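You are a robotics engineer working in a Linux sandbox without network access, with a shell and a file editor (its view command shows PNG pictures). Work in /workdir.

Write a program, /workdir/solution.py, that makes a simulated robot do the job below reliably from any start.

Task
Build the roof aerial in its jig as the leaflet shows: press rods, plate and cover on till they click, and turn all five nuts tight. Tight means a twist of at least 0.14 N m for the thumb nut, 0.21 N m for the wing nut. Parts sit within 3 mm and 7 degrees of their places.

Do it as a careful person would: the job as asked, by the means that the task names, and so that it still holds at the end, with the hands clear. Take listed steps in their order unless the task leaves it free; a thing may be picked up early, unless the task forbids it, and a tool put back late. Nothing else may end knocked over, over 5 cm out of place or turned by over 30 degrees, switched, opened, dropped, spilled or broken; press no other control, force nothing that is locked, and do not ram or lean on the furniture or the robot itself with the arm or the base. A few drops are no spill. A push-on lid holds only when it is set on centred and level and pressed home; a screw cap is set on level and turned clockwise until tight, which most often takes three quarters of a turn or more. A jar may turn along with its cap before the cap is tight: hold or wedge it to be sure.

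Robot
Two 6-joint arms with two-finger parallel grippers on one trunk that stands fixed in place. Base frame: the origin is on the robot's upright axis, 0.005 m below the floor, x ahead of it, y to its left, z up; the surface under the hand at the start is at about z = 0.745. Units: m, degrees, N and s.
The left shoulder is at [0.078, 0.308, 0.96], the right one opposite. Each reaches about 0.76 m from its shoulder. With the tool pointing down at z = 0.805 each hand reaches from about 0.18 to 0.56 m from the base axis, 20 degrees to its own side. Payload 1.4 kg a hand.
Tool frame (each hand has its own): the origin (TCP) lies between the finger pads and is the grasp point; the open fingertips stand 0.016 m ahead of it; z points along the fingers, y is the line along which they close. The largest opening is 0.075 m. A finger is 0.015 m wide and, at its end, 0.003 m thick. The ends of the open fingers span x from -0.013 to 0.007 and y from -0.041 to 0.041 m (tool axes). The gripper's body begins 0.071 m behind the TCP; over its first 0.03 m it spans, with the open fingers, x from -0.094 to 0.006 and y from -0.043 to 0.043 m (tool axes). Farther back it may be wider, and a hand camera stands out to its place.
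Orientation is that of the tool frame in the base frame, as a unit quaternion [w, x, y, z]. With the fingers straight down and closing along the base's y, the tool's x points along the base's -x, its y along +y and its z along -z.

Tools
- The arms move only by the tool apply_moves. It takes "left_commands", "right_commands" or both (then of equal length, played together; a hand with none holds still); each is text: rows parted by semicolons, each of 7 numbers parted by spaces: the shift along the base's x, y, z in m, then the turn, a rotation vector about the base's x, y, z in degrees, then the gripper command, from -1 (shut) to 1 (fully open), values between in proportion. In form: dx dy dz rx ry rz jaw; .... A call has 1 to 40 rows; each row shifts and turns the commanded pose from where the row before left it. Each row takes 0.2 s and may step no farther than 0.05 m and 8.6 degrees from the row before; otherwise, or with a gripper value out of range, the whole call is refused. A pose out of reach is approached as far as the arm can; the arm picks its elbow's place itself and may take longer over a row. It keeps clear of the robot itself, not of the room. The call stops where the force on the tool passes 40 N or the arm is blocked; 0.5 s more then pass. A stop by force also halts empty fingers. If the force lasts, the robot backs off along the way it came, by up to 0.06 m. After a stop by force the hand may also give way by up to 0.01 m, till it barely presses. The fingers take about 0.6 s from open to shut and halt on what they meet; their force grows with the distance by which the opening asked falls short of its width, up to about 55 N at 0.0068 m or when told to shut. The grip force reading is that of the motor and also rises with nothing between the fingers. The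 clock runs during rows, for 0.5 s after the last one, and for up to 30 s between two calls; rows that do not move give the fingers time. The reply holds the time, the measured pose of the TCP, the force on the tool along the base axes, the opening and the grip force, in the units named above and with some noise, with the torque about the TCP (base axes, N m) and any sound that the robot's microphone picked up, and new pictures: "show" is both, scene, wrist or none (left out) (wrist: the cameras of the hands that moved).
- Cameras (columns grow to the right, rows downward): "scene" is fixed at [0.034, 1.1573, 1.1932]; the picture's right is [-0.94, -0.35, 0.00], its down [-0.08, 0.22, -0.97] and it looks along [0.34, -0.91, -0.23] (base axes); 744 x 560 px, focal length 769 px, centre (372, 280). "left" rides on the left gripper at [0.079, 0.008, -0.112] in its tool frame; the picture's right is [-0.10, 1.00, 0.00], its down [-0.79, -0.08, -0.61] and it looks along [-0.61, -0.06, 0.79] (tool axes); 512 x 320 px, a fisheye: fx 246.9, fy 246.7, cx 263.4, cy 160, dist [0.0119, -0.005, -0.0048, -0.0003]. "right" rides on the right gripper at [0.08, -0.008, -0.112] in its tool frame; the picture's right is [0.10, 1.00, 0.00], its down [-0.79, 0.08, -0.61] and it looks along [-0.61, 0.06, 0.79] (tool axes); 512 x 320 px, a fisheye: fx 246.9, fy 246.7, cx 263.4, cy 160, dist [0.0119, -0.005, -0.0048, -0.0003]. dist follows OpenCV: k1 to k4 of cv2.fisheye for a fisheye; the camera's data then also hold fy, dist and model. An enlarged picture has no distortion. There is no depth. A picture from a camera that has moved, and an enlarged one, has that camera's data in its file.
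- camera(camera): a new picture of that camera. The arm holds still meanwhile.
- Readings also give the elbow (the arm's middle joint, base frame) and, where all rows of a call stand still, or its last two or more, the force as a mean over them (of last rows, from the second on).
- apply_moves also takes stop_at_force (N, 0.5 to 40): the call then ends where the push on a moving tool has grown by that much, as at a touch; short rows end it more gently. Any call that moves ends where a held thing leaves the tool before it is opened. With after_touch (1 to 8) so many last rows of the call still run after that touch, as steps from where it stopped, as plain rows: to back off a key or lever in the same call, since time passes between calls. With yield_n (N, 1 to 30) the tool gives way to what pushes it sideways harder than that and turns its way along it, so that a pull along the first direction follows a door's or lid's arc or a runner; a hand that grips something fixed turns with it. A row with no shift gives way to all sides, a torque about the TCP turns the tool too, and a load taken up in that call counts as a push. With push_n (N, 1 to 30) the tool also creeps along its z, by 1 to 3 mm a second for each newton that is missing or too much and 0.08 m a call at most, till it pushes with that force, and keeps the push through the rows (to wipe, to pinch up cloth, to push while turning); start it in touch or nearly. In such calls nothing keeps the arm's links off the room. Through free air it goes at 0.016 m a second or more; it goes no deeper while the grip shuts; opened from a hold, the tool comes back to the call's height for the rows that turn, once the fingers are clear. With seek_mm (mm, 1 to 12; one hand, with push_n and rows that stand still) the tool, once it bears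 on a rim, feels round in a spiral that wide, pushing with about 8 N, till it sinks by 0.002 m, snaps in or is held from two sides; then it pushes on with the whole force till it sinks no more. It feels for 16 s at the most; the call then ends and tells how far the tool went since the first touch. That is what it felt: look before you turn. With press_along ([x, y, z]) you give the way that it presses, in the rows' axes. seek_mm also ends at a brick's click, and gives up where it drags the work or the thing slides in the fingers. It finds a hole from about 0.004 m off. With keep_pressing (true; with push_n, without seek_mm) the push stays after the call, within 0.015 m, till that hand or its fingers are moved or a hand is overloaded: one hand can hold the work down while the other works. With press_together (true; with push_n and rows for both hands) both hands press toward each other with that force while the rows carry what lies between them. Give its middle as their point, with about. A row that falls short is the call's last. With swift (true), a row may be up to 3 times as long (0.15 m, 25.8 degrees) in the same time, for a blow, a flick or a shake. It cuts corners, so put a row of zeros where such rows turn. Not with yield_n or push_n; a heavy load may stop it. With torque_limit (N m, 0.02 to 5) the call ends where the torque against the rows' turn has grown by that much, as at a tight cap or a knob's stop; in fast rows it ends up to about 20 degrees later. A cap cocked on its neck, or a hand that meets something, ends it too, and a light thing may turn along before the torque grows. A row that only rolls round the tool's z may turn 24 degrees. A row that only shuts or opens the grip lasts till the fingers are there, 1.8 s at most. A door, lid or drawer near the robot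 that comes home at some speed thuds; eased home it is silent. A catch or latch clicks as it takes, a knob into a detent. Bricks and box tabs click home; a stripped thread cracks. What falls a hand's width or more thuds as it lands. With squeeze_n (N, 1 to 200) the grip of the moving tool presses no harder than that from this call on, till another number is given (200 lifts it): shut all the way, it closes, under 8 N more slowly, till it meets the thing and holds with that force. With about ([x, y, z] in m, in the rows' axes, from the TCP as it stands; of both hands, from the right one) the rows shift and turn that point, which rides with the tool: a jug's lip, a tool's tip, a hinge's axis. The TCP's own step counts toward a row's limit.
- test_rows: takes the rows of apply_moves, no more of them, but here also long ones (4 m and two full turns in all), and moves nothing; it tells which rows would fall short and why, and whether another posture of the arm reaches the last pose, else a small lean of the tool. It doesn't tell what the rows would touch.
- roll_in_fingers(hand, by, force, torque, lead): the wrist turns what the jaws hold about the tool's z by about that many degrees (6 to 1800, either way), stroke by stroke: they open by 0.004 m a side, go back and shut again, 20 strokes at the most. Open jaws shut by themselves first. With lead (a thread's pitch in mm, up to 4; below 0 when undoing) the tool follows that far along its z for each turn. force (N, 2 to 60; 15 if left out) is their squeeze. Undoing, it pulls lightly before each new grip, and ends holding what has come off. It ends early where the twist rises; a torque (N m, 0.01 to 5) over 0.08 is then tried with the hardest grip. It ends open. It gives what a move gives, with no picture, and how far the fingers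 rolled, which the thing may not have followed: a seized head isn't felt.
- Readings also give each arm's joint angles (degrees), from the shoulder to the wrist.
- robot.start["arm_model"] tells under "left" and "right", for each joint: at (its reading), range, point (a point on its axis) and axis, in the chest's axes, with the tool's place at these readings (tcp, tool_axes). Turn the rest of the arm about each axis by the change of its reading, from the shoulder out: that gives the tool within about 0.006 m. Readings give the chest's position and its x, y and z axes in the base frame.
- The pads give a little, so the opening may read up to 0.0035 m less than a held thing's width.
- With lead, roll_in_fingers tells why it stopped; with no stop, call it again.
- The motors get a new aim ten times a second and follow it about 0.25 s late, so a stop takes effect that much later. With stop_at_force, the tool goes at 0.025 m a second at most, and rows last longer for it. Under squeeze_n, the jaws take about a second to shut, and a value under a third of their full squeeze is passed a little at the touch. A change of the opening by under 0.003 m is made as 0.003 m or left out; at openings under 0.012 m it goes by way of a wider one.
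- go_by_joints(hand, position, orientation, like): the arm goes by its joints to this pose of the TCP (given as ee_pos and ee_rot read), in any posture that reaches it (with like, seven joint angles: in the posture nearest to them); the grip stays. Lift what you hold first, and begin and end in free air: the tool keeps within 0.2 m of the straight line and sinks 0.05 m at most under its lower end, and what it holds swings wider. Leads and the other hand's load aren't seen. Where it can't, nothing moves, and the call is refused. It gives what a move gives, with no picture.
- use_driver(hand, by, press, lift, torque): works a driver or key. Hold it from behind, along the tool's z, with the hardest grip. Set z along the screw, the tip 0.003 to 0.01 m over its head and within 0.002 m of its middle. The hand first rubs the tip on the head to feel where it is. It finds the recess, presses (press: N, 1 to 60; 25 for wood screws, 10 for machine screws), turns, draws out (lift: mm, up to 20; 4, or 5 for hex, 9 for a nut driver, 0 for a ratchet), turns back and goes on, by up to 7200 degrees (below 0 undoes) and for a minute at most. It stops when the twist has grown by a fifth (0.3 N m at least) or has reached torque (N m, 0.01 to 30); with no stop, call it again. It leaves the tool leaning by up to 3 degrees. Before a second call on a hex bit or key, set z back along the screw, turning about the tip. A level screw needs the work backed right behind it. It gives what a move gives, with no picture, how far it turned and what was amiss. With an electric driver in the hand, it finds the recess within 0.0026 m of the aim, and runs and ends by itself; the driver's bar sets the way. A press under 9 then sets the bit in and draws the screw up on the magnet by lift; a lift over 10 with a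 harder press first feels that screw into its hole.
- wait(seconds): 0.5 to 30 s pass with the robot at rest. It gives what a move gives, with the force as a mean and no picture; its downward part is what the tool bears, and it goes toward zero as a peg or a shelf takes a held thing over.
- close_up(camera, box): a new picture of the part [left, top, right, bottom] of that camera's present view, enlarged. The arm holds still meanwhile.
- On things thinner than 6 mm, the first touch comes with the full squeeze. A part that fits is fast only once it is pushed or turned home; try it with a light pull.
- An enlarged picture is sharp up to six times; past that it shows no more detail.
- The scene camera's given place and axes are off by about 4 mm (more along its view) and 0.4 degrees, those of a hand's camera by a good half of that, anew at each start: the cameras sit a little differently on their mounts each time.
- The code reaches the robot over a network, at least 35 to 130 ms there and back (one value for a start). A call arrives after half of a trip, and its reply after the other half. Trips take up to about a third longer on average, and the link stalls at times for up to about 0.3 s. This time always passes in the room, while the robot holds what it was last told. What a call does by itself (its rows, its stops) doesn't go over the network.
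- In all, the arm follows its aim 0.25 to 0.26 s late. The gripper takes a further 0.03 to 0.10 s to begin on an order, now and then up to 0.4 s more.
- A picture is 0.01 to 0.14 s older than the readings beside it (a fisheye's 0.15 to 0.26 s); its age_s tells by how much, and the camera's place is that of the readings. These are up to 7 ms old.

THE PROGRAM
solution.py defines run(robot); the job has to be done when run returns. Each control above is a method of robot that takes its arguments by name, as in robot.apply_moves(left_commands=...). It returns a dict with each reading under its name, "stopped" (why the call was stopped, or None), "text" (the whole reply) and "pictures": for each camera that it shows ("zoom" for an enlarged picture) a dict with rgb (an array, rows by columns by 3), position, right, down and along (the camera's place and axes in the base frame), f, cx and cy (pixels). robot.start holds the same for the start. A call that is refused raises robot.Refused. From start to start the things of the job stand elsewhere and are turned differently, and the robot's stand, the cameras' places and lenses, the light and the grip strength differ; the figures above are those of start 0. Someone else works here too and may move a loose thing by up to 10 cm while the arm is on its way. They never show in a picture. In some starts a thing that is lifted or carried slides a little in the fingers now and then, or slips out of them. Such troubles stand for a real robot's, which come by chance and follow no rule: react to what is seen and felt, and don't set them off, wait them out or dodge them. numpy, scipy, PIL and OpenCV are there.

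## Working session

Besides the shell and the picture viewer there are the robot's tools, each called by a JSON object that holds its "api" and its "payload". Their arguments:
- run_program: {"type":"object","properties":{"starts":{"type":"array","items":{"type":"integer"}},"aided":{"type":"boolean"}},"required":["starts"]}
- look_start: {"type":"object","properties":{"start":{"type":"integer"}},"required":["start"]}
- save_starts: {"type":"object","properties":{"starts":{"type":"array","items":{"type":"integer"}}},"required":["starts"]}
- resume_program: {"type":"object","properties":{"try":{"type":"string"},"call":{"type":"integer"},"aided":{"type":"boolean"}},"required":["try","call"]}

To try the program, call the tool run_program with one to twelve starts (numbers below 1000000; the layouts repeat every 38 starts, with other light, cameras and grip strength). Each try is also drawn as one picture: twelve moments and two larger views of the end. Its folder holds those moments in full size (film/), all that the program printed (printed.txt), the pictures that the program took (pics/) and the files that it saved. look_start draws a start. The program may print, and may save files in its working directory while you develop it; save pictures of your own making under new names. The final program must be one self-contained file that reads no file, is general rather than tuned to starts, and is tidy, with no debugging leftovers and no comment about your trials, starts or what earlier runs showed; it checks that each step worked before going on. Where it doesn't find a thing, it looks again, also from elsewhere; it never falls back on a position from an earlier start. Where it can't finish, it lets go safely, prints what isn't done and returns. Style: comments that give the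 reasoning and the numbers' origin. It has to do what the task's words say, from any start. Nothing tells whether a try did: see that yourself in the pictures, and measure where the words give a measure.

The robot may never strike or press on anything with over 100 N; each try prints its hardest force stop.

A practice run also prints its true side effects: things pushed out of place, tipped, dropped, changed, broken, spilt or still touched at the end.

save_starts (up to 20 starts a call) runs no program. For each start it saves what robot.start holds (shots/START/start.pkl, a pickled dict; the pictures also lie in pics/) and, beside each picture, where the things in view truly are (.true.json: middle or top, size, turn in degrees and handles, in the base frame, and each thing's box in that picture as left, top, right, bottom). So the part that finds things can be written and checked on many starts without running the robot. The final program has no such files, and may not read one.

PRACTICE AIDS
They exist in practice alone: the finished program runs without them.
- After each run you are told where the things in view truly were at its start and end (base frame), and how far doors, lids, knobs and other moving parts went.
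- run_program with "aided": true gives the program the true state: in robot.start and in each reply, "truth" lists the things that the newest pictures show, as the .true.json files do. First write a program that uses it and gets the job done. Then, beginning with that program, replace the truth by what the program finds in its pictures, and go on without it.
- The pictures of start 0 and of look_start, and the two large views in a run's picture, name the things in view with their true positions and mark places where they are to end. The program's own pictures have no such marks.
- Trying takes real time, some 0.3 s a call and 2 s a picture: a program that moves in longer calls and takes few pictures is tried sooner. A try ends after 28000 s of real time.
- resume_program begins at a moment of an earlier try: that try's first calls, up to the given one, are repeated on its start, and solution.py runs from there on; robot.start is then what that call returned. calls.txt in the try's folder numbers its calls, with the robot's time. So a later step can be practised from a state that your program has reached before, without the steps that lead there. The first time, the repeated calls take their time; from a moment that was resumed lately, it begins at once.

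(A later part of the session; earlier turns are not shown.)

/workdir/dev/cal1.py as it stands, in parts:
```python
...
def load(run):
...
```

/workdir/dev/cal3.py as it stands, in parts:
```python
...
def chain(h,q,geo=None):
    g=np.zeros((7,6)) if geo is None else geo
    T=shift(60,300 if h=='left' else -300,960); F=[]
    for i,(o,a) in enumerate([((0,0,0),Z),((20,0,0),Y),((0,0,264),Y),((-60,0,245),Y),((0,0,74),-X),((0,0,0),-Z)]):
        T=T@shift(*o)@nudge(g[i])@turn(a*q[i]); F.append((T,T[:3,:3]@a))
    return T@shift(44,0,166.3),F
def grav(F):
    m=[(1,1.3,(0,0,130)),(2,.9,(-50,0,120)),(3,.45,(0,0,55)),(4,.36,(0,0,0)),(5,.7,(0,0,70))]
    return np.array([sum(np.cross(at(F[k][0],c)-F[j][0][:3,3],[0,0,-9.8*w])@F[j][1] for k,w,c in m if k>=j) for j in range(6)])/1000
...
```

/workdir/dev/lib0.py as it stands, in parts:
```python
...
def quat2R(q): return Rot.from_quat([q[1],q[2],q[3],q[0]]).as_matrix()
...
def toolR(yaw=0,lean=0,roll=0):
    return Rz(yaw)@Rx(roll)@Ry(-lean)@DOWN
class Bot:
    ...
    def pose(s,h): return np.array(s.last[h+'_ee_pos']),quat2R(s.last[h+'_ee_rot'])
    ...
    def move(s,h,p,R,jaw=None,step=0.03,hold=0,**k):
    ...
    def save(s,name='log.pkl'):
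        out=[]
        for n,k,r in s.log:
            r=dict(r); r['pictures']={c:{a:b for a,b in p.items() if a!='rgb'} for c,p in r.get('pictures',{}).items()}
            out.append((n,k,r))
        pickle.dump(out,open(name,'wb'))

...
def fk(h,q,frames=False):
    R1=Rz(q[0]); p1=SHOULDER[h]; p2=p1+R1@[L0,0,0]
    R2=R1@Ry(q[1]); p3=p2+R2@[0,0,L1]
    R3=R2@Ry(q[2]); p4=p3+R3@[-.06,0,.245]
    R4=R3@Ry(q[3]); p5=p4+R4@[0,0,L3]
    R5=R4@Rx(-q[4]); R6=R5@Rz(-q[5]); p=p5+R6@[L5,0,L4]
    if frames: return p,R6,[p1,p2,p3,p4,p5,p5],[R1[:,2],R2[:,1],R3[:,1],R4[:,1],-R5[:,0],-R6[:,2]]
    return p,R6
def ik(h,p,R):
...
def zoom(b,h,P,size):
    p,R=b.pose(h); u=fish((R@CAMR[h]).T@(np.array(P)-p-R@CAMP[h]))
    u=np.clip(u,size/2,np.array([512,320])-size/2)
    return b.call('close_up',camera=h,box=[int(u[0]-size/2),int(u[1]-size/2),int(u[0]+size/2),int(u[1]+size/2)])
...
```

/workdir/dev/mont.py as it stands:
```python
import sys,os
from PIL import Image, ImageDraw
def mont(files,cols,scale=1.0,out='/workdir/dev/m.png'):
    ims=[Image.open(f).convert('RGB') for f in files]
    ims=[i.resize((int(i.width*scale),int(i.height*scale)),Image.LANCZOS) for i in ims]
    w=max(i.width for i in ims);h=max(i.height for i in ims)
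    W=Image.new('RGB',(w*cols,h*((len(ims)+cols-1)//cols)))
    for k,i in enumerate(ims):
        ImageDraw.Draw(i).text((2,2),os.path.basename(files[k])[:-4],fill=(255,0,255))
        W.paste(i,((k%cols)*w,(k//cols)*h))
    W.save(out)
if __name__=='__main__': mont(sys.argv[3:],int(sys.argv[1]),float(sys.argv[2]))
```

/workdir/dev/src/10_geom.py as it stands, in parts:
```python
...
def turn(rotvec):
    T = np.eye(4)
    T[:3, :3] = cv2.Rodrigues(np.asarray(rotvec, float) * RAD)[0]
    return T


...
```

```bash
cd /workdir/runs/008_start5; grep '^##' out.txt; grep '^T' out.txt | head -3; tail -1 out.txt | cut -c1-1500
```

```text
## z1e-06 [-1.7  0.5  3.4] [-0.15 -0.95  0.76 -0.12  0.41  0.61] 6.0
## z1e-06 [-1.7  0.5  3.4] [-0.15 -0.95  0.76 -0.12  0.41  0.61] 7.0
## z1e-06 [-1.7  0.5  3.4] [-0.15 -0.95  0.76 -0.12  0.41  0.61] 8.1
## z1e-06 [-1.7  0.5  3.4] [-0.15 -0.95  0.76 -0.12  0.41  0.61] 9.1
## z1e-06 [-1.7  0.5  3.4] [-0.15 -0.95  0.76 -0.12  0.41  0.61] 10.1
## z1e-06 [-1.7  0.5  3.4] [-0.15 -0.95  0.76 -0.12  0.41  0.61] 11.1
## z1e-05 [-1.7  0.5  3.4] [-0.15 -0.95  0.76 -0.12  0.41  0.61] 12.1
## z1e-05 [-1.7  0.5  3.4] [-0.15 -0.95  0.76 -0.12  0.41  0.61] 13.1
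## z1e-05 [-1.7  0.5  3.4] [-0.15 -0.95  0.76 -0.12  0.41  0.61] 14.2
## z1e-05 [-1.7  0.5  3.4] [-0.15 -0.95  0.76 -0.12  0.41  0.61] 15.2
## z1e-05 [-1.7  0.5  3.4] [-0.15 -0.95  0.76 -0.12  0.41  0.61] 16.2
## z1e-05 [-1.7  0.5  3.4] [-0.15 -0.95  0.76 -0.12  0.41  0.61] 17.2
## z0.0001 [-0.6  0.4  3.3] [-0.06 -0.72  0.4  -0.04  0.31  0.52] 18.2
## z0.0001 [-0.6  0.4  3.3] [-0.06 -0.72  0.4  -0.04  0.31  0.52] 19.2
## z0.0001 [-0.6  0.4  3.3] [-0.06 -0.72  0.4  -0.04  0.31  0.52] 20.3
## z0.0001 [-0.2 -0.1  2.8] [-0.1  -0.55  0.22 -0.03  0.31  0.55] 21.3
## z0.0001 [-0.2 -0.1  2.8] [-0.1  -0.55  0.22 -0.03  0.31  0.55] 22.3
## z0.0001 [ 0.  -0.3  2.9] [-0.13 -0.6   0.26 -0.13  0.36  0.58] 23.4
## z0.0005 [-0.2 -0.2  3.2] [-0.11 -0.54  0.12  0.06  0.31  0.57] 24.4
## z0.0005 [ 0.  -0.3  3.2] [-0.13 -0.6   0.2  -0.06  0.36  0.58] 25.4
## z0.0005 [-0.1 -0.1  3.3] [-0.09 -0.53  0.08  0.1   0.31  0.55] 26.4
## z0.0005 [ 0.1 -0.2  3.3] [-0.09 -0.47 -0.03  0.14  0.31  0.55] 27.4
## z0.0005 [ 0.1 -0.2  3.3] [-0.09 -0.47 -0.03  0.14  0.31  0.55] 28.4
## z0.0005 [ 0.1 -0.2  3.3] [-0.09 -0.47 -0.03  0.14  0.31  0.55] 29.4
## z0.002 [-0.4  0.   4. ] [-0.14 -0.56 -0.04  0.29  0.41  0.49] 30.4
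## z0.002 [ 0.  -0.2  3.9] [-0.13 -0.61  0.06  0.09  0.36  0.47] 31.4
## z0.002 [-0.3  0.   4. ] [-0.1  -0.59  0.02  0.21  0.31  0.44] 32.5
## z0.002 [ 0.4 -0.1  4.1] [-0.09 -0.53 -0.13  0.2   0.36  0.43] 33.5
## z0.002 [-0.1  0.   4.2] [-0.09 -0.54 -0.1   0.29  0.31  0.43] 34.6
## z0.002 [ 0.  -0.4  4.1] [-0.16 -0.58 -0.04  0.16  0.36  0.39] 35.6
## big [-0.3  2.5 -5.6] [ 0.22  0.87 -0.08  0.23  0.26  0.35] 37.6
## big [ 0.1  1.4 -4.5] [-0.02  0.86 -0.36  0.32  0.61  0.48] 39.6
## big [ 0.8  3.8 -4.9] [ 0.42  1.15 -0.69  0.72  0.31  0.27] 41.6
## big [ 0.5  1.5 -3.8] [ 0.04  1.35 -1.31  1.14  0.56  0.54] 43.6
## big [-0.4  2.8 -4.4] [ 0.16  0.79 -0.22  0.46  0.51  0.42] 45.7
## big [ 0.5  2.9 -5.2] [ 0.27  0.8  -0.08  0.15  0.46  0.65] 47.7
## big [-0.2  2.5 -5.7] [ 0.14  1.03 -0.32  0.42  0.46  0.32] 49.7
## big [-0.6  3.6 -4.7] [0.29 0.7  0.01 0.36 0.36 0.28] 51.7
## down [-0.5  3.5 -4.9] [ 0.29  0.75 -0.01  0.34  0.36  0.29] 52.5
## down [ 0.3  3.2 -4.9] [ 0.32  0.8  -0.13  0.25  0.31  0.26] 53.3
## down [ 0.7  3.  -5. ] [ 0.3   0.81 -0.14  0.15  0.36  0.28] 54.2
## down [ 1.1  2.6 -5.7] [ 0.28  0.67  0.22 -0.32  0.36  0.3 ] 55.0
## down [ 0.4  3.  -7.9] [ 0.28  0.79  0.55 -0.52  0.36  0.29] 55.8
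## down [ 0.5  2.7 -8.5] [ 0.27  0.68  0.84 -0.86  0.31  0.3 ] 56.6
## down [ 0.4  2.8 -8.6] [ 0.28  0.65  0.93 -0.91  0.31  0.3 ] 57.4
## down [  0.2   3.  -10.4] [ 0.28  0.63  1.37 -1.34  0.31  0.18] 58.2
## down [  0.3   2.9 -11. ] [ 0.27  0.68  1.42 -1.44  0.31  0.19] 59.1
## down [  0.6   2.7 -11.9] [ 0.27  0.8   1.42 -1.55  0.31  0.19] 59.9
## down [  0.6   2.6 -12.6] [ 0.26  0.83  1.52 -1.69  0.31  0.2 ] 60.7
## down [  0.7   2.5 -13.1] [ 0.25  0.88  1.55 -1.77  0.31  0.21] 61.5
## downS [  1.1   2.3 -13.1] [ 0.27  0.83  1.63 -1.94  0.26  0.19] 62.4
## downS [  0.7   2.9 -15. ] [ 0.3   0.89  1.98 -2.2   0.31  0.16] 63.2
## downS [  1.1   2.4 -16. ] [ 0.28  0.9   2.17 -2.55  0.26  0.18] 64.0
## downS [  1.4   2.3 -16. ] [ 0.27  0.86  2.21 -2.66  0.31  0.19] 64.8
## downS [  1.9   1.9 -16.2] [ 0.27  0.86  2.24 -2.84  0.26  0.19] 65.7
## downS [  1.3   2.5 -18. ] [ 0.29  0.86  2.66 -3.12  0.31  0.28] 66.5
## downS [  1.1   2.1 -18.3] [ 0.23  0.88  2.7  -3.17  0.31  0.23] 67.3
## downS [  1.7   1.7 -18.9] [ 0.22  0.8   2.94 -3.58  0.31  0.24] 68.2
## downS [  1.6   1.8 -20.1] [ 0.24  0.92  3.02 -3.69  0.26  0.22] 69.0
## downS [  0.3   2.4 -22.2] [ 0.24  0.91  3.57 -3.97  0.26  0.22] 69.8
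## downS [  0.4   2.4 -22.3] [ 0.24  0.93  3.55 -3.97  0.26  0.22] 70.6
## downS [  1.   2. -23.] [ 0.19  0.91  3.7  -4.31  0.36  0.27] 71.4
## downY [  0.    2.  -25.2] [ 0.16  1.    4.09 -4.58  0.26  0.18] 72.2
## downY [  0.3   2.  -25.8] [ 0.16  0.98  4.25 -4.82  0.31  0.18] 73.1
## downY [  0.2   2.  -27. ] [ 0.16  1.    4.49 -5.08  0.31  0.19] 73.9
## downY [  0.6   1.7 -27.2] [ 0.17  0.96  4.59 -5.29  0.26  0.29] 74.7
## downY [  1.2   1.6 -27.7] [ 0.18  1.01  4.59 -5.45  0.31  0.28] 75.5
## downY [  1.3   1.5 -27.7] [ 0.14  0.94  4.69 -5.58  0.36  0.2 ] 76.3
## downY [  0.3   1.4 -29.1] [ 0.1   0.88  5.13 -5.86  0.31  0.36] 77.1
## downY [  1.    1.2 -29.8] [ 0.09  0.99  5.08 -6.03  0.36  0.25] 77.9
## downY [  0.5   1.6 -31.4] [ 0.14  1.    5.45 -6.3   0.31  0.32] 78.8
## downY [  0.5   1.3 -31.8] [ 0.1   1.06  5.45 -6.36  0.31  0.36] 79.6
## downY [  0.8   1.2 -32.3] [ 0.08  1.05  5.55 -6.56  0.36  0.26] 80.4
## downY [  1.    1.1 -32.4] [ 0.06  1.    5.65 -6.7   0.41  0.28] 81.2
## push [  0.6   1.3 -34.2] [ 0.08  1.08  5.94 -6.97  0.36  0.26] 82.0
## push [  0.6   1.6 -34. ] [ 0.11  1.04  5.97 -6.96  0.36  0.23] 82.9
## push [  1.1   1.2 -34.5] [ 0.11  0.93  6.24 -7.37  0.36  0.35] 83.7
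## push [  0.8   1.6 -35.1] [ 0.15  0.96  6.35 -7.41  0.31  0.3 ] 84.5
## push [  0.7   1.5 -35.8] [ 0.12  0.87  6.65 -7.72  0.36  0.34] 85.3
## push [  0.5   1.4 -36. ] [ 0.08  1.01  6.47 -7.53  0.41  0.38] 86.1
T 0.1 0.7 left hand would fall short: row 10, 11, 12, 13, 14, 15, 16, 17, 18, 19, 20, 21, 22, 23, 24, 25, 26, 27, 28, 29, 30, 31 (row 10: the arm would meet the robot's body; short by 0.008 m and 0.0 degrees; no clear posture reaches the last pose from here)
T 0.1 0.72 left hand would fall short: row 10, 11, 12, 13, 14, 15, 16, 17, 18, 19, 20, 21, 22, 23, 24, 25, 26, 27, 28, 29, 30, 31 (row 10: the arm would meet the robot's body; short by 0.006 m and 0.0 degrees; no clear posture reaches the last pose from here)
T 0.1 0.74 left hand would fall short: row 11, 12, 13, 14, 15, 16, 17, 18, 19, 20, 21, 22, 23, 24, 25, 26, 27, 28, 29, 30, 31 (row 11: the arm would meet the robot's body; short by 0.013 m and 0.0 degrees; no clear posture reaches the last pose from here)
{'stopped': None, 'text': 'every row is in reach', 'every row is in reach': '', 'truth': [{'name': 'dipole loop', 'centre': [0.355, -0.446, 0.762], 'size': [0.06, 0.262, 0.011], 'yaw': -95.0, 'tilt': 0, 'foot_top_z': [0.756, 0.768]}, {'name': 'balun board', 'centre': [0.542, 0.122, 0.763], 'size': [0.024, 0.062, 0.014], 'yaw': -5.0, 'tilt': 0, 'foot_top_z': [0.756, 0.77]}, {'name': 'reflector grid', 'centre': [0.348, -0.525, 0.804], 'size': [0.07, 0.27, 0.112], 'yaw': 85.0, 'tilt': 0, 'foot_top_z': [0.748, 0.86]}, {'name': 'nylon washer', 'centre': [0.292, -0.252, 0.758], 'size': [0.023, 0.022, 0.004], 'yaw': -95.0, 'tilt': 0, 'foot_top_z': [0.756, 0.76]}, {'name': 'mast saddle', 'centre': [0.446, -0.327, 0.753], 'size': [0.092, 0.024, 0.014], 'yaw': -95.0, 'tilt': 0, 'foot_top_z': [0.746, 0.76]}, {'name':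 'mast strap', 'centre': [0.508, -0.332, 0.765], 'size': [0.092, 0.024, 0.018], 'yaw': -95.0, 'tilt': 0, 'foot_top_z': [0.756, 0.773]}, {'name': 'short director rod', 'centre': [0.338, 0.317, 0.759], 'size': [0.016, 0.12, 0.026], 'yaw': -95.0, 'tilt': 0, 'foot_top_z': [0.746, 0.772]}, {'name': 'short director rod', 'centre': [0.501, 0.226, 0.759], 'size': [0.016, 0.12, 0.026], 'yaw': -95.0, 'tilt': 0, 'foot_top_z': [0.746, 0.772]}, {'name': 'medium director rod', 'centre': [0.332, 0.241, 0.759], 'size': [0.016, 0.136, 0.026], 'yaw': -95.0, 'tilt': 0, 'foot_top_z': [0.746, 0.772]}, {'name': 'medium director rod', 'centre': [0.504, 0.263, 0.759], 'size': [0.016, 0.136, 0.026],
```

```bash
cd /workdir/runs/008_start5; grep '^T' out.txt | sed -E 's/left hand would fall short: row ([0-9]+)[0-9, ]*/\1 /' | cut -c1-120
```

```text
T 0.1 0.7 10 (row 10: the arm would meet the robot's body; short by 0.008 m and 0.0 degrees; no clear posture reaches th
T 0.1 0.72 10 (row 10: the arm would meet the robot's body; short by 0.006 m and 0.0 degrees; no clear posture reaches t
T 0.1 0.74 11 (row 11: the arm would meet the robot's body; short by 0.013 m and 0.0 degrees; no clear posture reaches t
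T 0.1 0.76 20 (row 20: the arm would meet the robot's body; short by 0.011 m and 0.0 degrees; no clear posture reaches t
T 0.1 0.78 20 (row 20: the arm would meet the robot's body; short by 0.011 m and 0.0 degrees; no clear posture reaches t
T 0.1 0.8 20 (row 20: the arm would meet the robot's body; short by 0.011 m and 0.0 degrees; no clear posture reaches th
T 0.1 0.85 20 (row 20: the arm would meet the robot's body; short by 0.012 m and 0.0 degrees; no clear posture reaches t
T 0.1 0.9 every row is in reach
T 0.1 1.0 every row is in reach
T 0.3 0.7 10 (row 10: the arm would meet the robot's body; short by 0.007 m and 0.0 degrees; no clear posture reaches th
T 0.3 0.72 10 (row 10: the arm would meet the robot's body; short by 0.007 m and 0.0 degrees; no clear posture reaches t
T 0.3 0.74 11 (row 11: the arm would meet the robot's body; short by 0.012 m and 0.0 degrees; no clear posture reaches t
T 0.3 0.76 16 (row 16: the arm would meet the robot's body; short by 0.006 m and 0.0 degrees; no clear posture reaches t
T 0.3 0.78 17 (row 17: the arm would meet the robot's body; short by 0.013 m and 0.0 degrees; no clear posture reaches t
T 0.3 0.8 15 (row 15: the arm would meet the robot's body; short by 0.007 m and 0.0 degrees; no clear posture reaches th
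T 0.3 0.85 14 (row 14: the arm would meet the robot's body; short by 0.008 m and 0.0 degrees; no clear posture reaches t
T 0.3 0.9 16 (row 16: the arm would meet the robot's body; short by 0.013 m and 0.0 degrees; no clear posture reaches th
T 0.3 1.0 21 (row 21: joint 4 at its end (1 is at the shoulder); short by 0.003 m and 0.0 degrees; no clear posture reac
T 0.5 0.7 every row is in reach
T 0.5 0.72 every row is in reach
T 0.5 0.74 every row is in reach
T 0.5 0.76 every row is in reach
T 0.5 0.78 every row is in reach
T 0.5 0.8 every row is in reach
T 0.5 0.85 every row is in reach
T 0.5 0.9 every row is in reach
T 0.5 1.0 every row is in reach
```

```bash
cd /workdir; python3 dev/mont.py 3 0.65 shots/{1,2,3,6,7,8}/pics/000_scene.png
```

```text
(no output)
```

View /workdir/dev/m.png

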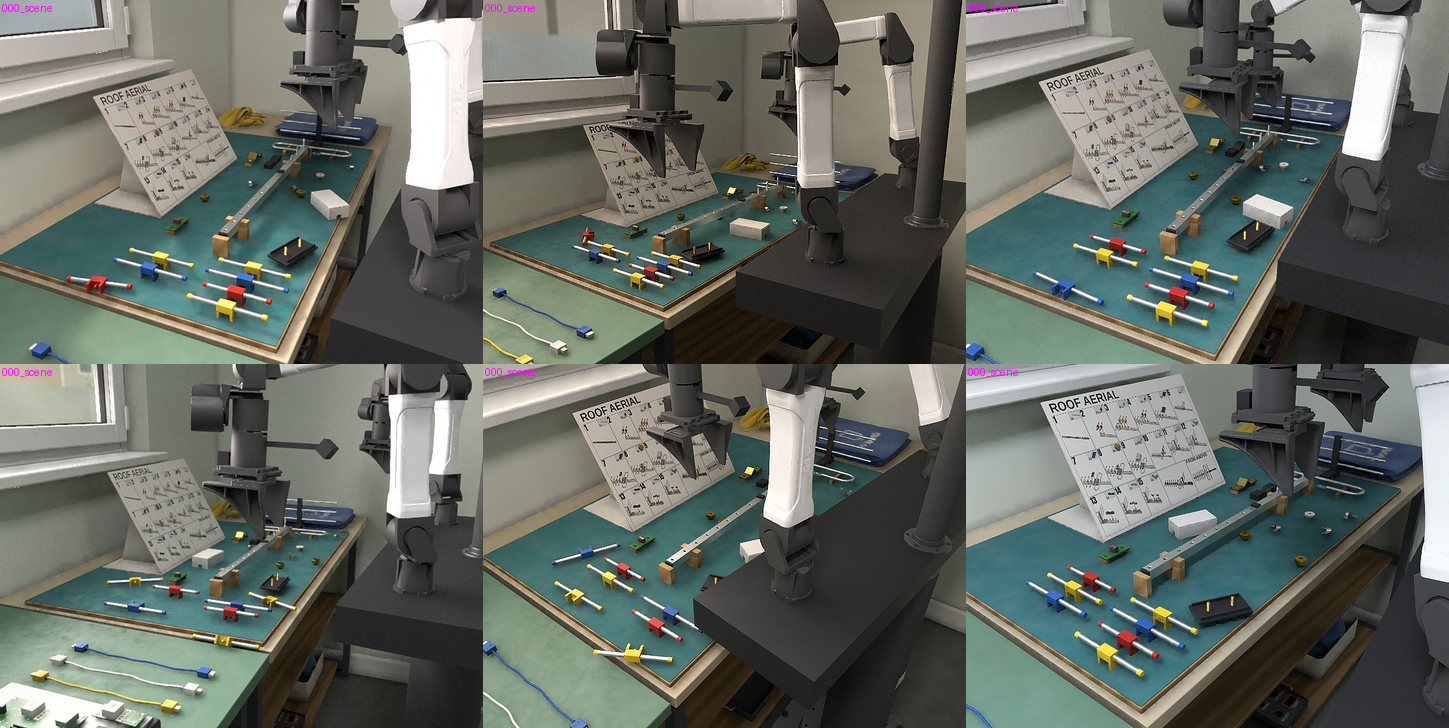

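```bash
cd /workdir; cat > solution.py <<'E'
import sys; sys.path.insert(0,'/workdir/dev')
from lib0 import *
np.set_printoptions(suppress=True,linewidth=200,precision=1)
def run(robot):
    sys.stdout=open('out.txt','w',buffering=1)
    b=Bot(robot); h='left'; rng=np.random.default_rng(int(robot.start['left_ee_pos'][0]*1e4))
    b.move('right',[0.25,-0.5,1.02],toolR(-40,0))
    def q(): return ik(h,*b.pose(h))
    band=np.array([.25,.8,.55,.3,.4,.4])
    for trial in range(40):
        mode='ABCD'[trial%4]
        P=np.array([.42,.15,.9])+rng.uniform(-1,1,3)*[.07,.12,.01]; R=toolR(rng.uniform(-70,50),0)
        b.move(h,P+[0,0,.05],R,jaw=-1)
        qs=ik(h,P+[0,0,.012],R); lead=band*np.clip((qs-q())/.3,-1,1)
        b.move(h,*fk(h,qs+lead),step=.015)
        out=[]
        for z in(8,5,3,3,3,3,1,-1,-3):
            T=P+[0,0,z/1000]; qs=ik(h,T,R); qn=q(); qc=ik(h,*b.cmd[h]); e=qs-qn
            p,_,O,A=fk(h,qn,True); J=np.array([np.r_[np.cross(a,p-o)*1000*np.pi/180,a] for o,a in zip(O,A)]).T
            if mode=='A': qc=qc+e
            if mode=='B': qc=qs+band*np.clip(e/.15,-1,1)
            if mode=='C':
                d=np.r_[np.linalg.solve(J[:3,:3],(T-p)*1000),0,0,0]; qc=qn+d+band*np.clip(d/.1,-1,1); qc[3:]=qs[3:]*0+qn[3:]
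            if mode=='D':
                W=np.diag([1,1,1,.3,.3,.3]); qc=qc+np.linalg.solve(J,W@J@e)*np.array(1.)
            b.move(h,*fk(h,qc)); out.append((b.pose(h)[0]-T)*1000)
        print('##',mode,*np.ravel(out).round(1))
    b.save()
E
```

```text
(no output)
```

{"api": "run_program", "payload": {"starts": [5,1], "aided": true}}

```text
start 5: the program crashed; ended at 199 s after 200 calls; force stops 0; side effects: none; picture: runs/009_start5/film.png
truly, at the start (base frame, m): dipole loop middle [0.355, -0.446, 0.762], turned -95.0 degrees; balun board middle [0.542, 0.122, 0.763], turned -5.0 degrees; reflector grid middle [0.348, -0.525, 0.804], turned 85.0 degrees; nylon washer middle [0.292, -0.252, 0.758], turned -95.0 degrees; mast saddle middle [0.446, -0.327, 0.753], turned -95.0 degrees; mast strap middle [0.508, -0.332, 0.765], turned -95.0 degrees; short director rod middle [0.338, 0.317, 0.759], turned -95.0 degrees; short director rod middle [0.501, 0.226, 0.759], turned -95.0 degrees; medium director rod middle [0.332, 0.241, 0.759], turned -95.0 degrees; medium director rod middle [0.504, 0.263, 0.759], turned -95.0 degrees; medium director rod middle [0.342, 0.355, 0.759], turned -95.0 degrees; long director rod middle [0.335, 0.279, 0.759], turned -95.0 degrees; long director rod middle [0.62, 0.191, 0.754], turned -29.0 degrees; terminal plate middle [0.297, 0.17, 0.763], turned -145.0 degrees; thumb nut middle [0.447, -0.121, 0.754], turned -59.0 degrees; thumb nut middle [0.533, 0.029, 0.754], turned -148.0 degrees
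truly, at the end (base frame, m): dipole loop middle [0.355, -0.446, 0.762], turned -95.0 degrees; balun board middle [0.542, 0.122, 0.763], turned -5.0 degrees; reflector grid middle [0.348, -0.525, 0.804], turned 85.0 degrees; nylon washer middle [0.292, -0.252, 0.758], turned -95.0 degrees; mast saddle middle [0.446, -0.327, 0.753], turned -95.0 degrees; mast strap middle [0.508, -0.332, 0.765], turned -95.0 degrees; short director rod middle [0.338, 0.317, 0.759], turned -95.0 degrees; short director rod middle [0.501, 0.226, 0.759], turned -95.0 degrees; medium director rod middle [0.332, 0.241, 0.759], turned -95.0 degrees; medium director rod middle [0.504, 0.263, 0.759], turned -95.0 degrees; medium director rod middle [0.342, 0.355, 0.759], turned -95.0 degrees; long director rod middle [0.335, 0.279, 0.759], turned -95.0 degrees; long director rod middle [0.62, 0.191, 0.754], turned -29.0 degrees; terminal plate middle [0.297, 0.17, 0.763], turned -145.0 degrees; thumb nut middle [0.447, -0.121, 0.754], turned -59.0 degrees; thumb nut middle [0.533, 0.029, 0.754], turned -148.0 degrees
Traceback (most recent call last):
  File "solution.py", line 14, in run
    qs=ik(h,P+[0,0,.012],R); lead=band*np.clip((qs-q())/.3,-1,1)
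                                                ~~^~~~
TypeError: unsupported operand type(s) for -: 'NoneType' and 'float'

start 1: the program crashed; ended at 114 s after 123 calls; force stops 0; side effects: none; picture: runs/009_start1/film.png
truly, at the start (base frame, m): dipole loop middle [0.501, -0.403, 0.765], turned -85.0 degrees; balun board middle [0.581, 0.189, 0.766], turned 5.0 degrees; reflector grid middle [0.509, -0.481, 0.807], turned 95.0 degrees; nylon washer middle [0.404, -0.224, 0.761], turned -85.0 degrees; mast saddle middle [0.569, -0.269, 0.756], turned -85.0 degrees; mast strap middle [0.631, -0.263, 0.767], turned -85.0 degrees; short director rod middle [0.345, 0.344, 0.762], turned -85.0 degrees; short director rod middle [0.573, 0.428, 0.757], turned -76.0 degrees; medium director rod middle [0.352, 0.268, 0.762], turned -85.0 degrees; medium director rod middle [0.518, 0.322, 0.762], turned -85.0 degrees; medium director rod middle [0.341, 0.382, 0.762], turned -85.0 degrees; long director rod middle [0.348, 0.306, 0.762], turned -85.0 degrees; long director rod middle [0.514, 0.36, 0.762], turned -85.0 degrees; terminal plate middle [0.316, 0.176, 0.766], turned -17.0 degrees; thumb nut middle [0.604, 0.046, 0.757], turned -145.0 degrees; thumb nut middle [0.406, -0.088, 0.757], turned 161.0 degrees
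truly, at the end (base frame, m): dipole loop middle [0.501, -0.403, 0.765], turned -85.0 degrees; balun board middle [0.581, 0.189, 0.766], turned 5.0 degrees; reflector grid middle [0.509, -0.481, 0.807], turned 95.0 degrees; nylon washer middle [0.404, -0.224, 0.761], turned -85.0 degrees; mast saddle middle [0.569, -0.269, 0.756], turned -85.0 degrees; mast strap middle [0.631, -0.263, 0.767], turned -85.0 degrees; short director rod middle [0.345, 0.344, 0.762], turned -85.0 degrees; short director rod middle [0.573, 0.428, 0.757], turned -76.0 degrees; medium director rod middle [0.352, 0.268, 0.762], turned -85.0 degrees; medium director rod middle [0.518, 0.322, 0.762], turned -85.0 degrees; medium director rod middle [0.341, 0.382, 0.762], turned -85.0 degrees; long director rod middle [0.348, 0.306, 0.762], turned -85.0 degrees; long director rod middle [0.514, 0.36, 0.762], turned -85.0 degrees; terminal plate middle [0.316, 0.176, 0.766], turned -17.0 degrees; thumb nut middle [0.604, 0.046, 0.757], turned -145.0 degrees; thumb nut middle [0.406, -0.088, 0.757], turned 161.0 degrees
Traceback (most recent call last):
  File "solution.py", line 14, in run
    qs=ik(h,P+[0,0,.012],R); lead=band*np.clip((qs-q())/.3,-1,1)
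                                                ~~^~~~
TypeError: unsupported operand type(s) for -: 'NoneType' and 'float'
```

```bash
cd /workdir/runs; python3 - <<'E'
import numpy as np,glob
np.set_printoptions(suppress=True,linewidth=200,precision=2)
for f in glob.glob('009_*/out.txt'):
    for m in 'ABCD':
        A=np.array([[float(x) for x in l.split()[2:]] for l in open(f) if l.startswith('## '+m)]).reshape(-1,9,3)
        print(f,m,'lat',np.sqrt((A[:,:,:2]**2).sum(2).mean(0)),'z',A[:,:,2].mean(0),A[:,:,2].std(0))
E
```

```text
009_start1/out.txt A lat [1.13 0.98 1.47 1.58 1.01 0.72 1.1  1.67 1.05] z [ 0.27  0.13 -3.67 -2.2  -1.3  -1.    0.67  1.83 -0.03] [0.12 1.79 2.89 0.64 1.26 1.02 1.01 0.66 0.95]
009_start1/out.txt B lat [8.62 8.39 8.65 8.6  8.77 8.52 8.75 8.88 8.63] z [-5.57 -6.13 -5.97 -5.27 -5.1  -5.53 -5.47 -5.6  -5.43] [6.96 5.6  6.32 6.67 6.93 6.43 6.72 7.04 6.27]
009_start1/out.txt C lat [6.19 7.15 5.66 5.72 5.78 5.88 5.62 6.17 5.4 ] z [-2.4  -6.03  0.23 -3.27 -1.47 -3.37 -3.77 -3.63 -0.93] [4.18 5.6  2.45 4.91 2.15 5.   1.94 5.89 1.93]
009_start1/out.txt D lat [0.94 1.08 0.44 0.52 0.78 0.74 0.62 1.65 0.99] z [ 0.5   1.65  0.   -1.4  -1.2  -1.    0.85  2.1   0.5 ] [0.6  0.45 0.9  0.5  0.4  0.4  0.55 0.9  1.1 ]
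009_start5/out.txt A lat [2.36 1.32 1.19 1.12 1.58 1.6  0.94 1.06 1.23] z [-1.5  -0.22 -0.08 -0.52 -1.36 -1.82  0.34  1.22  0.62] [1.93 0.47 1.07 0.76 1.47 0.95 0.62 0.46 1.14]
009_start5/out.txt B lat [14.83 14.49 13.87 13.82 13.9  13.92 13.8  13.7  13.51] z [-7.36 -5.86 -6.24 -5.68 -5.84 -5.74 -5.7  -4.9  -4.18] [6.69 6.39 5.19 5.36 5.26 5.37 5.28 5.2  5.51]
009_start5/out.txt C lat [10.1   9.77 10.01  9.35  9.95  9.64 10.3   9.85  9.71] z [-5.2  -5.   -3.8  -1.88 -5.12 -2.42 -3.85 -4.25 -3.95] [6.39 5.96 6.59 1.08 5.5  2.38 6.22 5.63 5.63]
009_start5/out.txt D lat [3.09 1.8  0.69 1.83 1.13 1.43 1.6  1.76 1.32] z [-1.    0.85 -0.35 -0.55 -1.52 -1.43  0.75  1.3   1.23] [2.49 0.68 1.27 1.07 2.12 2.36 1.98 1.3  0.77]
```

```bash
cd /workdir/runs; grep '^##' 009_start5/out.txt | cut -c1-150; grep '^##' 009_start1/out.txt | cut -c1-150; sed -n '44,60p' 009_start1/out.txt | cut -c1-150; grep -v 'None$' 009_start5/out.txt | grep -v '^##' | head
```

```text
## A -0.4 0.1 0.1 1.6 -0.0 0.6 -0.7 0.2 -1.7 -0.6 -0.0 -1.6 -0.8 -0.2 -1.5 -0.9 -0.0 -1.5 1.4 -0.3 0.6 0.6 -0.1 0.6 0.1 -0.2 1.8
## B -2.5 0.7 -1.4 -1.3 0.0 0.2 -1.2 0.3 0.8 -0.3 0.1 0.5 -0.1 0.1 0.4 0.7 0.3 0.1 -1.0 0.1 -2.3 -1.8 0.5 -0.6 -0.5 0.0 0.1
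## C -1.4 0.8 -2.0 -0.2 0.7 -1.1 0.6 -0.5 0.6 -1.8 1.3 -2.2 -1.4 0.8 -1.2 -0.6 0.3 -1.1 -0.2 0.2 -0.3 -0.3 0.3 -1.4 0.0 0.2 -0.7
## D -1.4 0.2 1.3 2.5 -1.1 1.7 -0.5 0.2 -2.5 -0.8 0.6 -2.4 -1.4 0.1 -1.1 1.6 -0.2 2.0 2.5 -0.3 3.8 -1.2 0.3 0.0 -0.7 0.2 1.3
## A -0.3 -0.4 0.1 1.2 -0.5 -0.7 0.3 -0.5 0.7 0.6 0.2 -0.8 -0.1 0.6 -1.3 -0.6 -0.4 -1.5 0.3 0.2 -0.4 0.1 -0.2 1.3 0.5 0.6 -1.1
## B -0.7 1.3 -1.5 0.4 -0.8 -0.9 -2.6 3.1 -6.0 -1.8 1.1 -3.0 -1.3 1.3 -3.3 -0.8 1.6 -2.5 0.5 0.2 -2.5 -2.5 1.2 -2.8 1.0 0.3 -1.3
## C -1.0 0.3 -2.2 -0.2 0.7 -1.4 0.1 0.1 -0.3 -0.3 1.6 -2.2 -0.7 0.7 -2.0 -0.3 0.6 -1.6 0.4 0.5 -0.8 -0.0 0.6 -0.9 -0.4 -0.0 -0.9
## D -2.8 0.7 -0.1 -1.5 -0.3 0.4 -0.0 -0.3 0.8 3.1 -1.5 0.1 -1.3 0.2 -5.1 -1.9 0.9 -4.5 1.3 0.0 1.1 2.4 -1.2 3.4 -1.0 1.1 -0.0
## A -1.6 1.2 -0.3 0.8 -0.6 0.0 0.0 -0.2 -0.6 -0.2 -0.0 -0.7 -0.1 -0.1 -0.7 -0.1 0.1 -0.6 0.5 -1.1 1.4 -0.1 0.1 0.8 -0.2 0.2 0.8
## B -1.3 -0.3 -3.6 -0.5 0.3 -2.3 -1.3 0.8 -2.8 -2.0 0.2 -2.6 -1.9 0.9 -3.1 -1.4 0.3 -2.8 -0.5 0.3 -1.4 -1.6 0.3 -0.4 0.6 -0.1 0.0
## C -1.2 1.9 -0.4 -0.7 1.2 -2.2 -0.4 1.1 -0.3 2.2 0.1 -0.1 -2.6 1.6 -2.7 -1.6 1.2 -0.5 0.4 0.3 0.3 -0.6 1.0 -0.7 0.6 0.4 -0.5
## D -1.5 0.6 -0.0 -0.2 0.2 -0.0 0.2 0.0 0.2 0.6 -0.1 0.2 0.5 0.0 0.1 -0.7 0.0 -2.3 -1.3 0.2 -1.4 -1.5 0.1 0.5 -0.8 0.3 1.5
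## A -3.3 2.4 -2.6 1.2 -1.2 -0.5 1.9 -1.5 -0.2 1.4 -1.1 -0.2 -2.5 1.9 -3.9 -2.0 2.4 -3.5 0.1 -0.3 0.2 1.6 -1.5 1.8 0.0 0.6 -0.2
## B -21.5 -8.2 -18.2 -20.7 -9.0 -16.6 -20.0 -8.7 -14.4 -20.1 -9.6 -14.6 -20.1 -9.2 -14.7 -20.5 -9.4 -14.8 -20.3 -9.1 -15.6 -20.2 -9.5 -14.4 -19.6 -9.
## C -18.6 -7.3 -16.2 -18.3 -6.6 -15.3 -18.5 -7.5 -15.2 -16.8 -7.4 -3.0 -17.9 -7.9 -14.6 -17.5 -7.8 -6.5 -18.6 -8.8 -14.6 -18.0 -7.9 -14.0 -17.8 -7.7 
## D -3.7 3.4 -5.2 1.7 -0.4 1.3 0.2 -1.2 0.1 -0.3 -0.2 -0.1 -1.0 -0.4 0.0 -0.7 0.4 -0.9 0.7 0.0 -0.5 0.9 -0.8 1.3 1.8 -0.5 2.1
## A -1.7 2.0 -4.8 0.3 0.7 -0.5 0.6 -0.1 1.4 1.3 -0.8 0.7 1.1 -0.6 0.6 -1.2 0.5 -2.0 -0.8 0.2 -0.1 -0.1 0.6 1.6 2.3 -1.1 1.8
## B -21.8 -9.2 -12.1 -21.1 -9.6 -9.7 -18.9 -10.4 -8.8 -18.5 -10.4 -8.7 -18.9 -10.6 -8.5 -18.6 -10.4 -8.7 -18.4 -10.8 -6.7 -17.9 -10.3 -6.3 -17.9 -10.
## A -0.1 1.3 0.4 1.0 0.3 -2.4 -0.5 -0.3 -1.1 -0.6 -0.2 -1.3 0.7 0.0 -0.9 0.4 -0.2 -0.9 -1.0 -0.4 -0.7 -0.9 0.6 0.9 0.3 -0.7 1.0
## B 0.7 -0.6 1.0 -0.3 -0.4 -1.4 -0.7 0.4 -0.4 -1.0 -0.0 -0.4 -0.4 0.3 -0.1 -0.5 -0.2 -0.4 -1.3 0.8 -1.7 -0.5 0.2 0.3 -1.3 0.4 -1.0
## C -0.8 0.4 0.8 -0.6 1.1 -0.8 0.6 -0.7 0.3 0.5 1.2 -0.0 -0.4 -0.2 -0.7 1.1 -0.2 1.3 -0.6 -0.4 -2.2 0.1 0.4 -0.4 0.1 -0.8 -0.1
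## D -1.3 0.2 -0.1 1.4 -0.2 2.1 -0.2 0.5 -0.9 -0.7 -0.1 -0.9 -0.9 0.4 -0.8 -0.5 0.2 -0.6 -0.0 0.5 1.4 1.8 -0.7 3.0 0.6 -0.4 -0.6
## A -0.2 -0.2 0.1 0.8 -0.7 1.3 -1.9 1.0 -7.7 -0.7 1.7 -2.7 -0.5 1.4 -3.0 -0.6 0.8 -2.3 1.0 0.2 1.0 1.7 -1.7 2.3 -1.5 0.5 -1.3
## B 0.2 -0.3 -2.5 -2.3 0.1 -3.0 -0.8 -0.3 -2.7 -0.1 -0.3 -0.7 0.4 -1.3 -0.3 -0.2 -0.9 -1.6 1.0 -0.6 0.2 -1.2 0.2 -1.6 -0.4 -0.4 -1.0
## C 0.1 -0.7 0.3 -0.7 0.4 -3.5 2.4 -0.9 3.2 0.3 -0.4 0.4 0.1 0.4 0.7 0.2 -0.4 -1.1 -0.0 -0.5 -2.6 -0.2 0.6 1.4 0.7 -0.8 0.9
## D 0.2 -0.1 1.1 0.5 -0.3 1.2 0.3 -0.1 0.9 -0.2 0.1 -1.9 -0.5 0.1 -1.6 -0.8 0.4 -1.4 -0.6 0.4 0.3 -0.2 -1.3 1.2 1.2 0.0 1.6
## A -0.6 1.3 0.3 0.2 -0.8 1.5 -0.3 1.2 -2.2 -1.8 0.7 -2.6 0.3 -0.5 -0.0 0.5 -0.3 0.2 1.2 -0.1 1.7 1.1 0.5 2.3 -0.3 0.4 0.2
## B -12.5 8.1 -15.2 -11.7 8.3 -14.0 -12.8 7.7 -14.8 -12.7 7.7 -14.7 -12.5 8.5 -14.9 -12.9 7.1 -14.6 -12.6 8.2 -14.9 -13.0 8.1 -15.5 -12.9 7.4 -14.3
## C -8.3 6.7 -8.3 -10.9 5.7 -13.8 -7.5 5.7 -2.8 -8.5 4.9 -10.2 -7.5 6.6 -4.4 -9.2 4.2 -10.3 -7.7 5.9 -6.5 -8.3 6.7 -11.9 -7.3 5.7 -3.6
41 left t 39.0 wall 0.7 err [-1.5  0.4 -4.9] [0.8 0.9 0. ] F [-0.5, -0.1, -0.5] [0.01, -0.04, 0.0] gap 0.0 43.0 None
42 left t 39.8 wall 0.5 err [-2.   0.6 -5.5] [ 1.   0.9 -0. ] F [-1.1, -0.4, -0.3] [0.01, 0.02, 0.02] gap 0.0 43.0 None
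43 left t 40.6 wall 0.5 err [-2.1  1.2 -4.1] [ 0.9  0.9 -0.1] F [1.1, -0.5, -0.6] [0.02, 0.04, 0.04] gap 0.0 42.9 None
44 left t 41.3 wall 0.5 err [-0.4  0.5 -1. ] [0.6 0.4 0.1] F [1.0, -0.6, 0.7] [0.06, 0.01, 0.03] gap 0.0 43.2 None
45 left t 42.1 wall 0.5 err [ 0.2  0.1 -1.6] [ 0.6  0.4 -0.1] F [1.5, -0.8, 0.0] [0.05, 0.0, -0.01] gap 0.0 43.3 None
## D -1.3 0.2 -0.1 1.4 -0.2 2.1 -0.2 0.5 -0.9 -0.7 -0.1 -0.9 -0.9 0.4 -0.8 -0.5 0.2 -0.6 -0.0 0.5 1.4 1.8 -0.7 3.0 0.6 -0.4 -0.6
46 left t 43.7 wall 1.0 err [0.6 1.9 1.4] [-0.4 -0.3  0.8] F [-3.4, 2.4, -1.6] [-0.03, -0.03, 0.02] gap 0.0 42.7 None
47 left t 45.0 wall 1.0 err [ 0.4 -0.3  6.1] [-0.8 -0.1  0.6] F [-0.6, 0.3, 0.8] [0.01, 0.03, 0.03] gap 0.0 43.3 None
48 left t 45.8 wall 0.5 err [ 0.3 -0.5  6.2] [-0.8 -0.   0.5] F [0.6, -0.7, 1.7] [0.01, 0.02, 0.03] gap 0.0 43.0 None
49 left t 46.6 wall 0.5 err [ 1.1 -1.2  7.5] [-0.8  0.1  0.3] F [-0.1, 0.6, 0.0] [-0.02, 0.03, 0.02] gap 0.0 42.7 None
50 left t 47.4 wall 0.5 err [-0.6 -0.3 -0.1] [-0.3  0.5  0.3] F [1.0, -0.7, 0.0] [-0.01, 0.02, 0.0] gap 0.0 42.6 None
51 left t 48.1 wall 0.5 err [-1.3  1.4 -2.8] [0.3 0.8 0.3] F [1.7, -0.8, 0.9] [-0.02, -0.02, 0.02] gap 0.0 43.4 None
52 left t 48.9 wall 0.5 err [-1.7  2.8 -5.8] [0.7 1.  0.3] F [-1.2, 1.5, -0.5] [0.02, -0.01, 0.01] gap 0.0 43.2 None
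53 left t 49.7 wall 0.6 err [-2.2  3.6 -8.1] [1.1 1.  0.2] F [2.4, -1.2, -0.1] [-0.01, 0.02, -0.03] gap 0.0 43.3 None
54 left t 50.4 wall 0.5 err [-1.2  3.8 -7. ] [0.9 1.  0.3] F [1.0, -1.0, -0.6] [0.05, -0.01, 0.0] gap 0.0 43.1 None
55 left t 51.2 wall 0.5 err [ 0.5  2.2 -4.7] [0.7 0.7 0.3] F [1.6, -1.6, 0.3] [0.02, 0.0, 0.0] gap 0.0 43.0 None
56 left t 52.0 wall 0.6 err [-1.   2.7 -5.9] [0.9 0.9 0.3] F [-0.3, 1.2, -1.2] [-0.01, -0.04, -0.01] gap 0.0 43.3 None
```

```bash
cd /workdir/dev; cat > k2.py <<'E'
from cal3 import *
for run in['../runs/004_start5','../runs/004_start10','../runs/005_start4','../runs/005_start5']:
    L=pickle.load(open(run+'/log.pkl','rb'))
    for h in('left','right'):
        A=[];S=[];G=[];prev=None
        for n,k,r in L:
            if h+' hand out of reach' in r['text']: break
            if 'cmd' in r and r['cmd'][0]==h:
                qc=lib0.ik(*r['cmd']); q=lib0.ik(h,np.array(r[h+'_ee_pos']),lib0.quat2R(r[h+'_ee_rot']))
                if prev is not None:
                    _,p0,R0=prev; _,p1,R1=r['cmd']; w=Rotation.from_matrix(R1@R0.T).as_rotvec(degrees=True); qp=lib0.ik(*prev); s=np.zeros(6)
                    for t in np.linspace(0,1,30):
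                        qq=lib0.ik(h,p0*(1-t)+p1*t,turn(w*t)[:3,:3]@R0); s=np.clip(s+(qq-qp)/.7,-1,1); qp=qq
                    A.append(qc-q); S.append(s); G.append(grav(chain(h,q)[1]))
                prev=r['cmd']
        A,S,G=map(np.array,(A,S,G))
        if len(A)<9: continue
        print(run,h,len(A))
        for j in range(6):
            M=np.c_[np.ones(len(A)),S[:,j],S[:,j]*(abs(G[:,j])-abs(G[:,j]).mean()),G[:,j]-G[:,j].mean()]; c=np.linalg.lstsq(M,A[:,j],rcond=1e-4)[0]
            print('  ',j,c,'res %.2f'%np.std(A[:,j]-M@c),'G %.1f+-%.1f'%(G[:,j].mean(),G[:,j].std()))
E
python3 k2.py
```

```text
../runs/004_start5 left 31
   0 [0.09 0.2  0.   0.  ] res 0.21 G 0.0+-0.0
   1 [0.31 0.71 0.08 0.03] res 0.37 G 7.6+-2.3
   2 [-0.57  0.69  0.34  0.54] res 0.68 G 4.9+-0.3
   3 [ 0.    0.48 -0.57 -0.4 ] res 0.43 G 0.1+-0.3
   4 [-0.11  0.37 -0.13 -0.76] res 0.17 G -0.0+-0.1
   5 [-0.2   0.43  0.   -0.  ] res 0.23 G -0.0+-0.0
../runs/004_start5 right 9
   0 [0.04 0.33 0.   0.  ] res 0.23 G 0.0+-0.0
   1 [-0.18  0.5   0.07  0.07] res 0.15 G 4.7+-1.4
   2 [0.07 0.56 0.09 0.63] res 0.18 G 4.6+-0.2
   3 [ 0.01  0.47  1.93 -0.24] res 0.09 G 0.0+-0.2
   4 [-0.03  0.45 -0.02 -1.32] res 0.14 G -0.0+-0.1
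   5 [0.08 0.61 0.   0.  ] res 0.21 G 0.0+-0.0
../runs/004_start10 left 31
   0 [0.15 0.28 0.   0.  ] res 0.25 G 0.0+-0.0
   1 [0.08 0.74 0.07 0.03] res 0.20 G 7.0+-2.0
   2 [ 0.06  0.54 -0.46  0.2 ] res 0.42 G 5.0+-0.3
   3 [-0.15  0.27  0.21 -0.34] res 0.27 G 0.3+-0.3
   4 [-0.06  0.38 -0.14 -1.04] res 0.21 G -0.0+-0.1
   5 [-0.05  0.46 -0.    0.  ] res 0.19 G 0.0+-0.0
../runs/004_start10 right 31
   0 [0.07 0.24 0.   0.  ] res 0.28 G 0.0+-0.0
   1 [0.02 0.77 0.05 0.01] res 0.19 G 7.3+-2.2
   2 [-0.02  0.57  0.07  0.15] res 0.34 G 4.9+-0.2
   3 [-0.12  0.27 -0.4  -0.16] res 0.27 G 0.1+-0.3
   4 [ 0.06  0.37 -0.5  -1.15] res 0.14 G -0.0+-0.1
   5 [-0.03  0.45  0.    0.  ] res 0.30 G -0.0+-0.0
```

```bash
cd /workdir; ls runs/006_start16/pics/*zoom.png | head -14; python3 - <<'E'
import cv2,glob,numpy as np
fs=sorted(glob.glob('runs/006_start16/pics/*zoom.png'))
ims=[cv2.imread(fs[i]) for i in(1,2,4,5,7,11)]
ims=[cv2.resize((255*(i/255.)**.55).astype(np.uint8),(int(i.shape[1]*500/i.shape[0]),500)) for i in ims]
rows=[np.hstack(ims[i:i+2]) for i in(0,2,4)]
cv2.imwrite('dev/a.png',np.vstack(rows))
E
```

```text
runs/006_start16/pics/004_zoom.png
runs/006_start16/pics/005_zoom.png
runs/006_start16/pics/006_zoom.png
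runs/006_start16/pics/008_zoom.png
runs/006_start16/pics/009_zoom.png
runs/006_start16/pics/010_zoom.png
runs/006_start16/pics/013_zoom.png
runs/006_start16/pics/014_zoom.png
runs/006_start16/pics/015_zoom.png
runs/006_start16/pics/017_zoom.png
runs/006_start16/pics/018_zoom.png
runs/006_start16/pics/019_zoom.png
runs/006_start16/pics/023_zoom.png
runs/006_start16/pics/024_zoom.png
```

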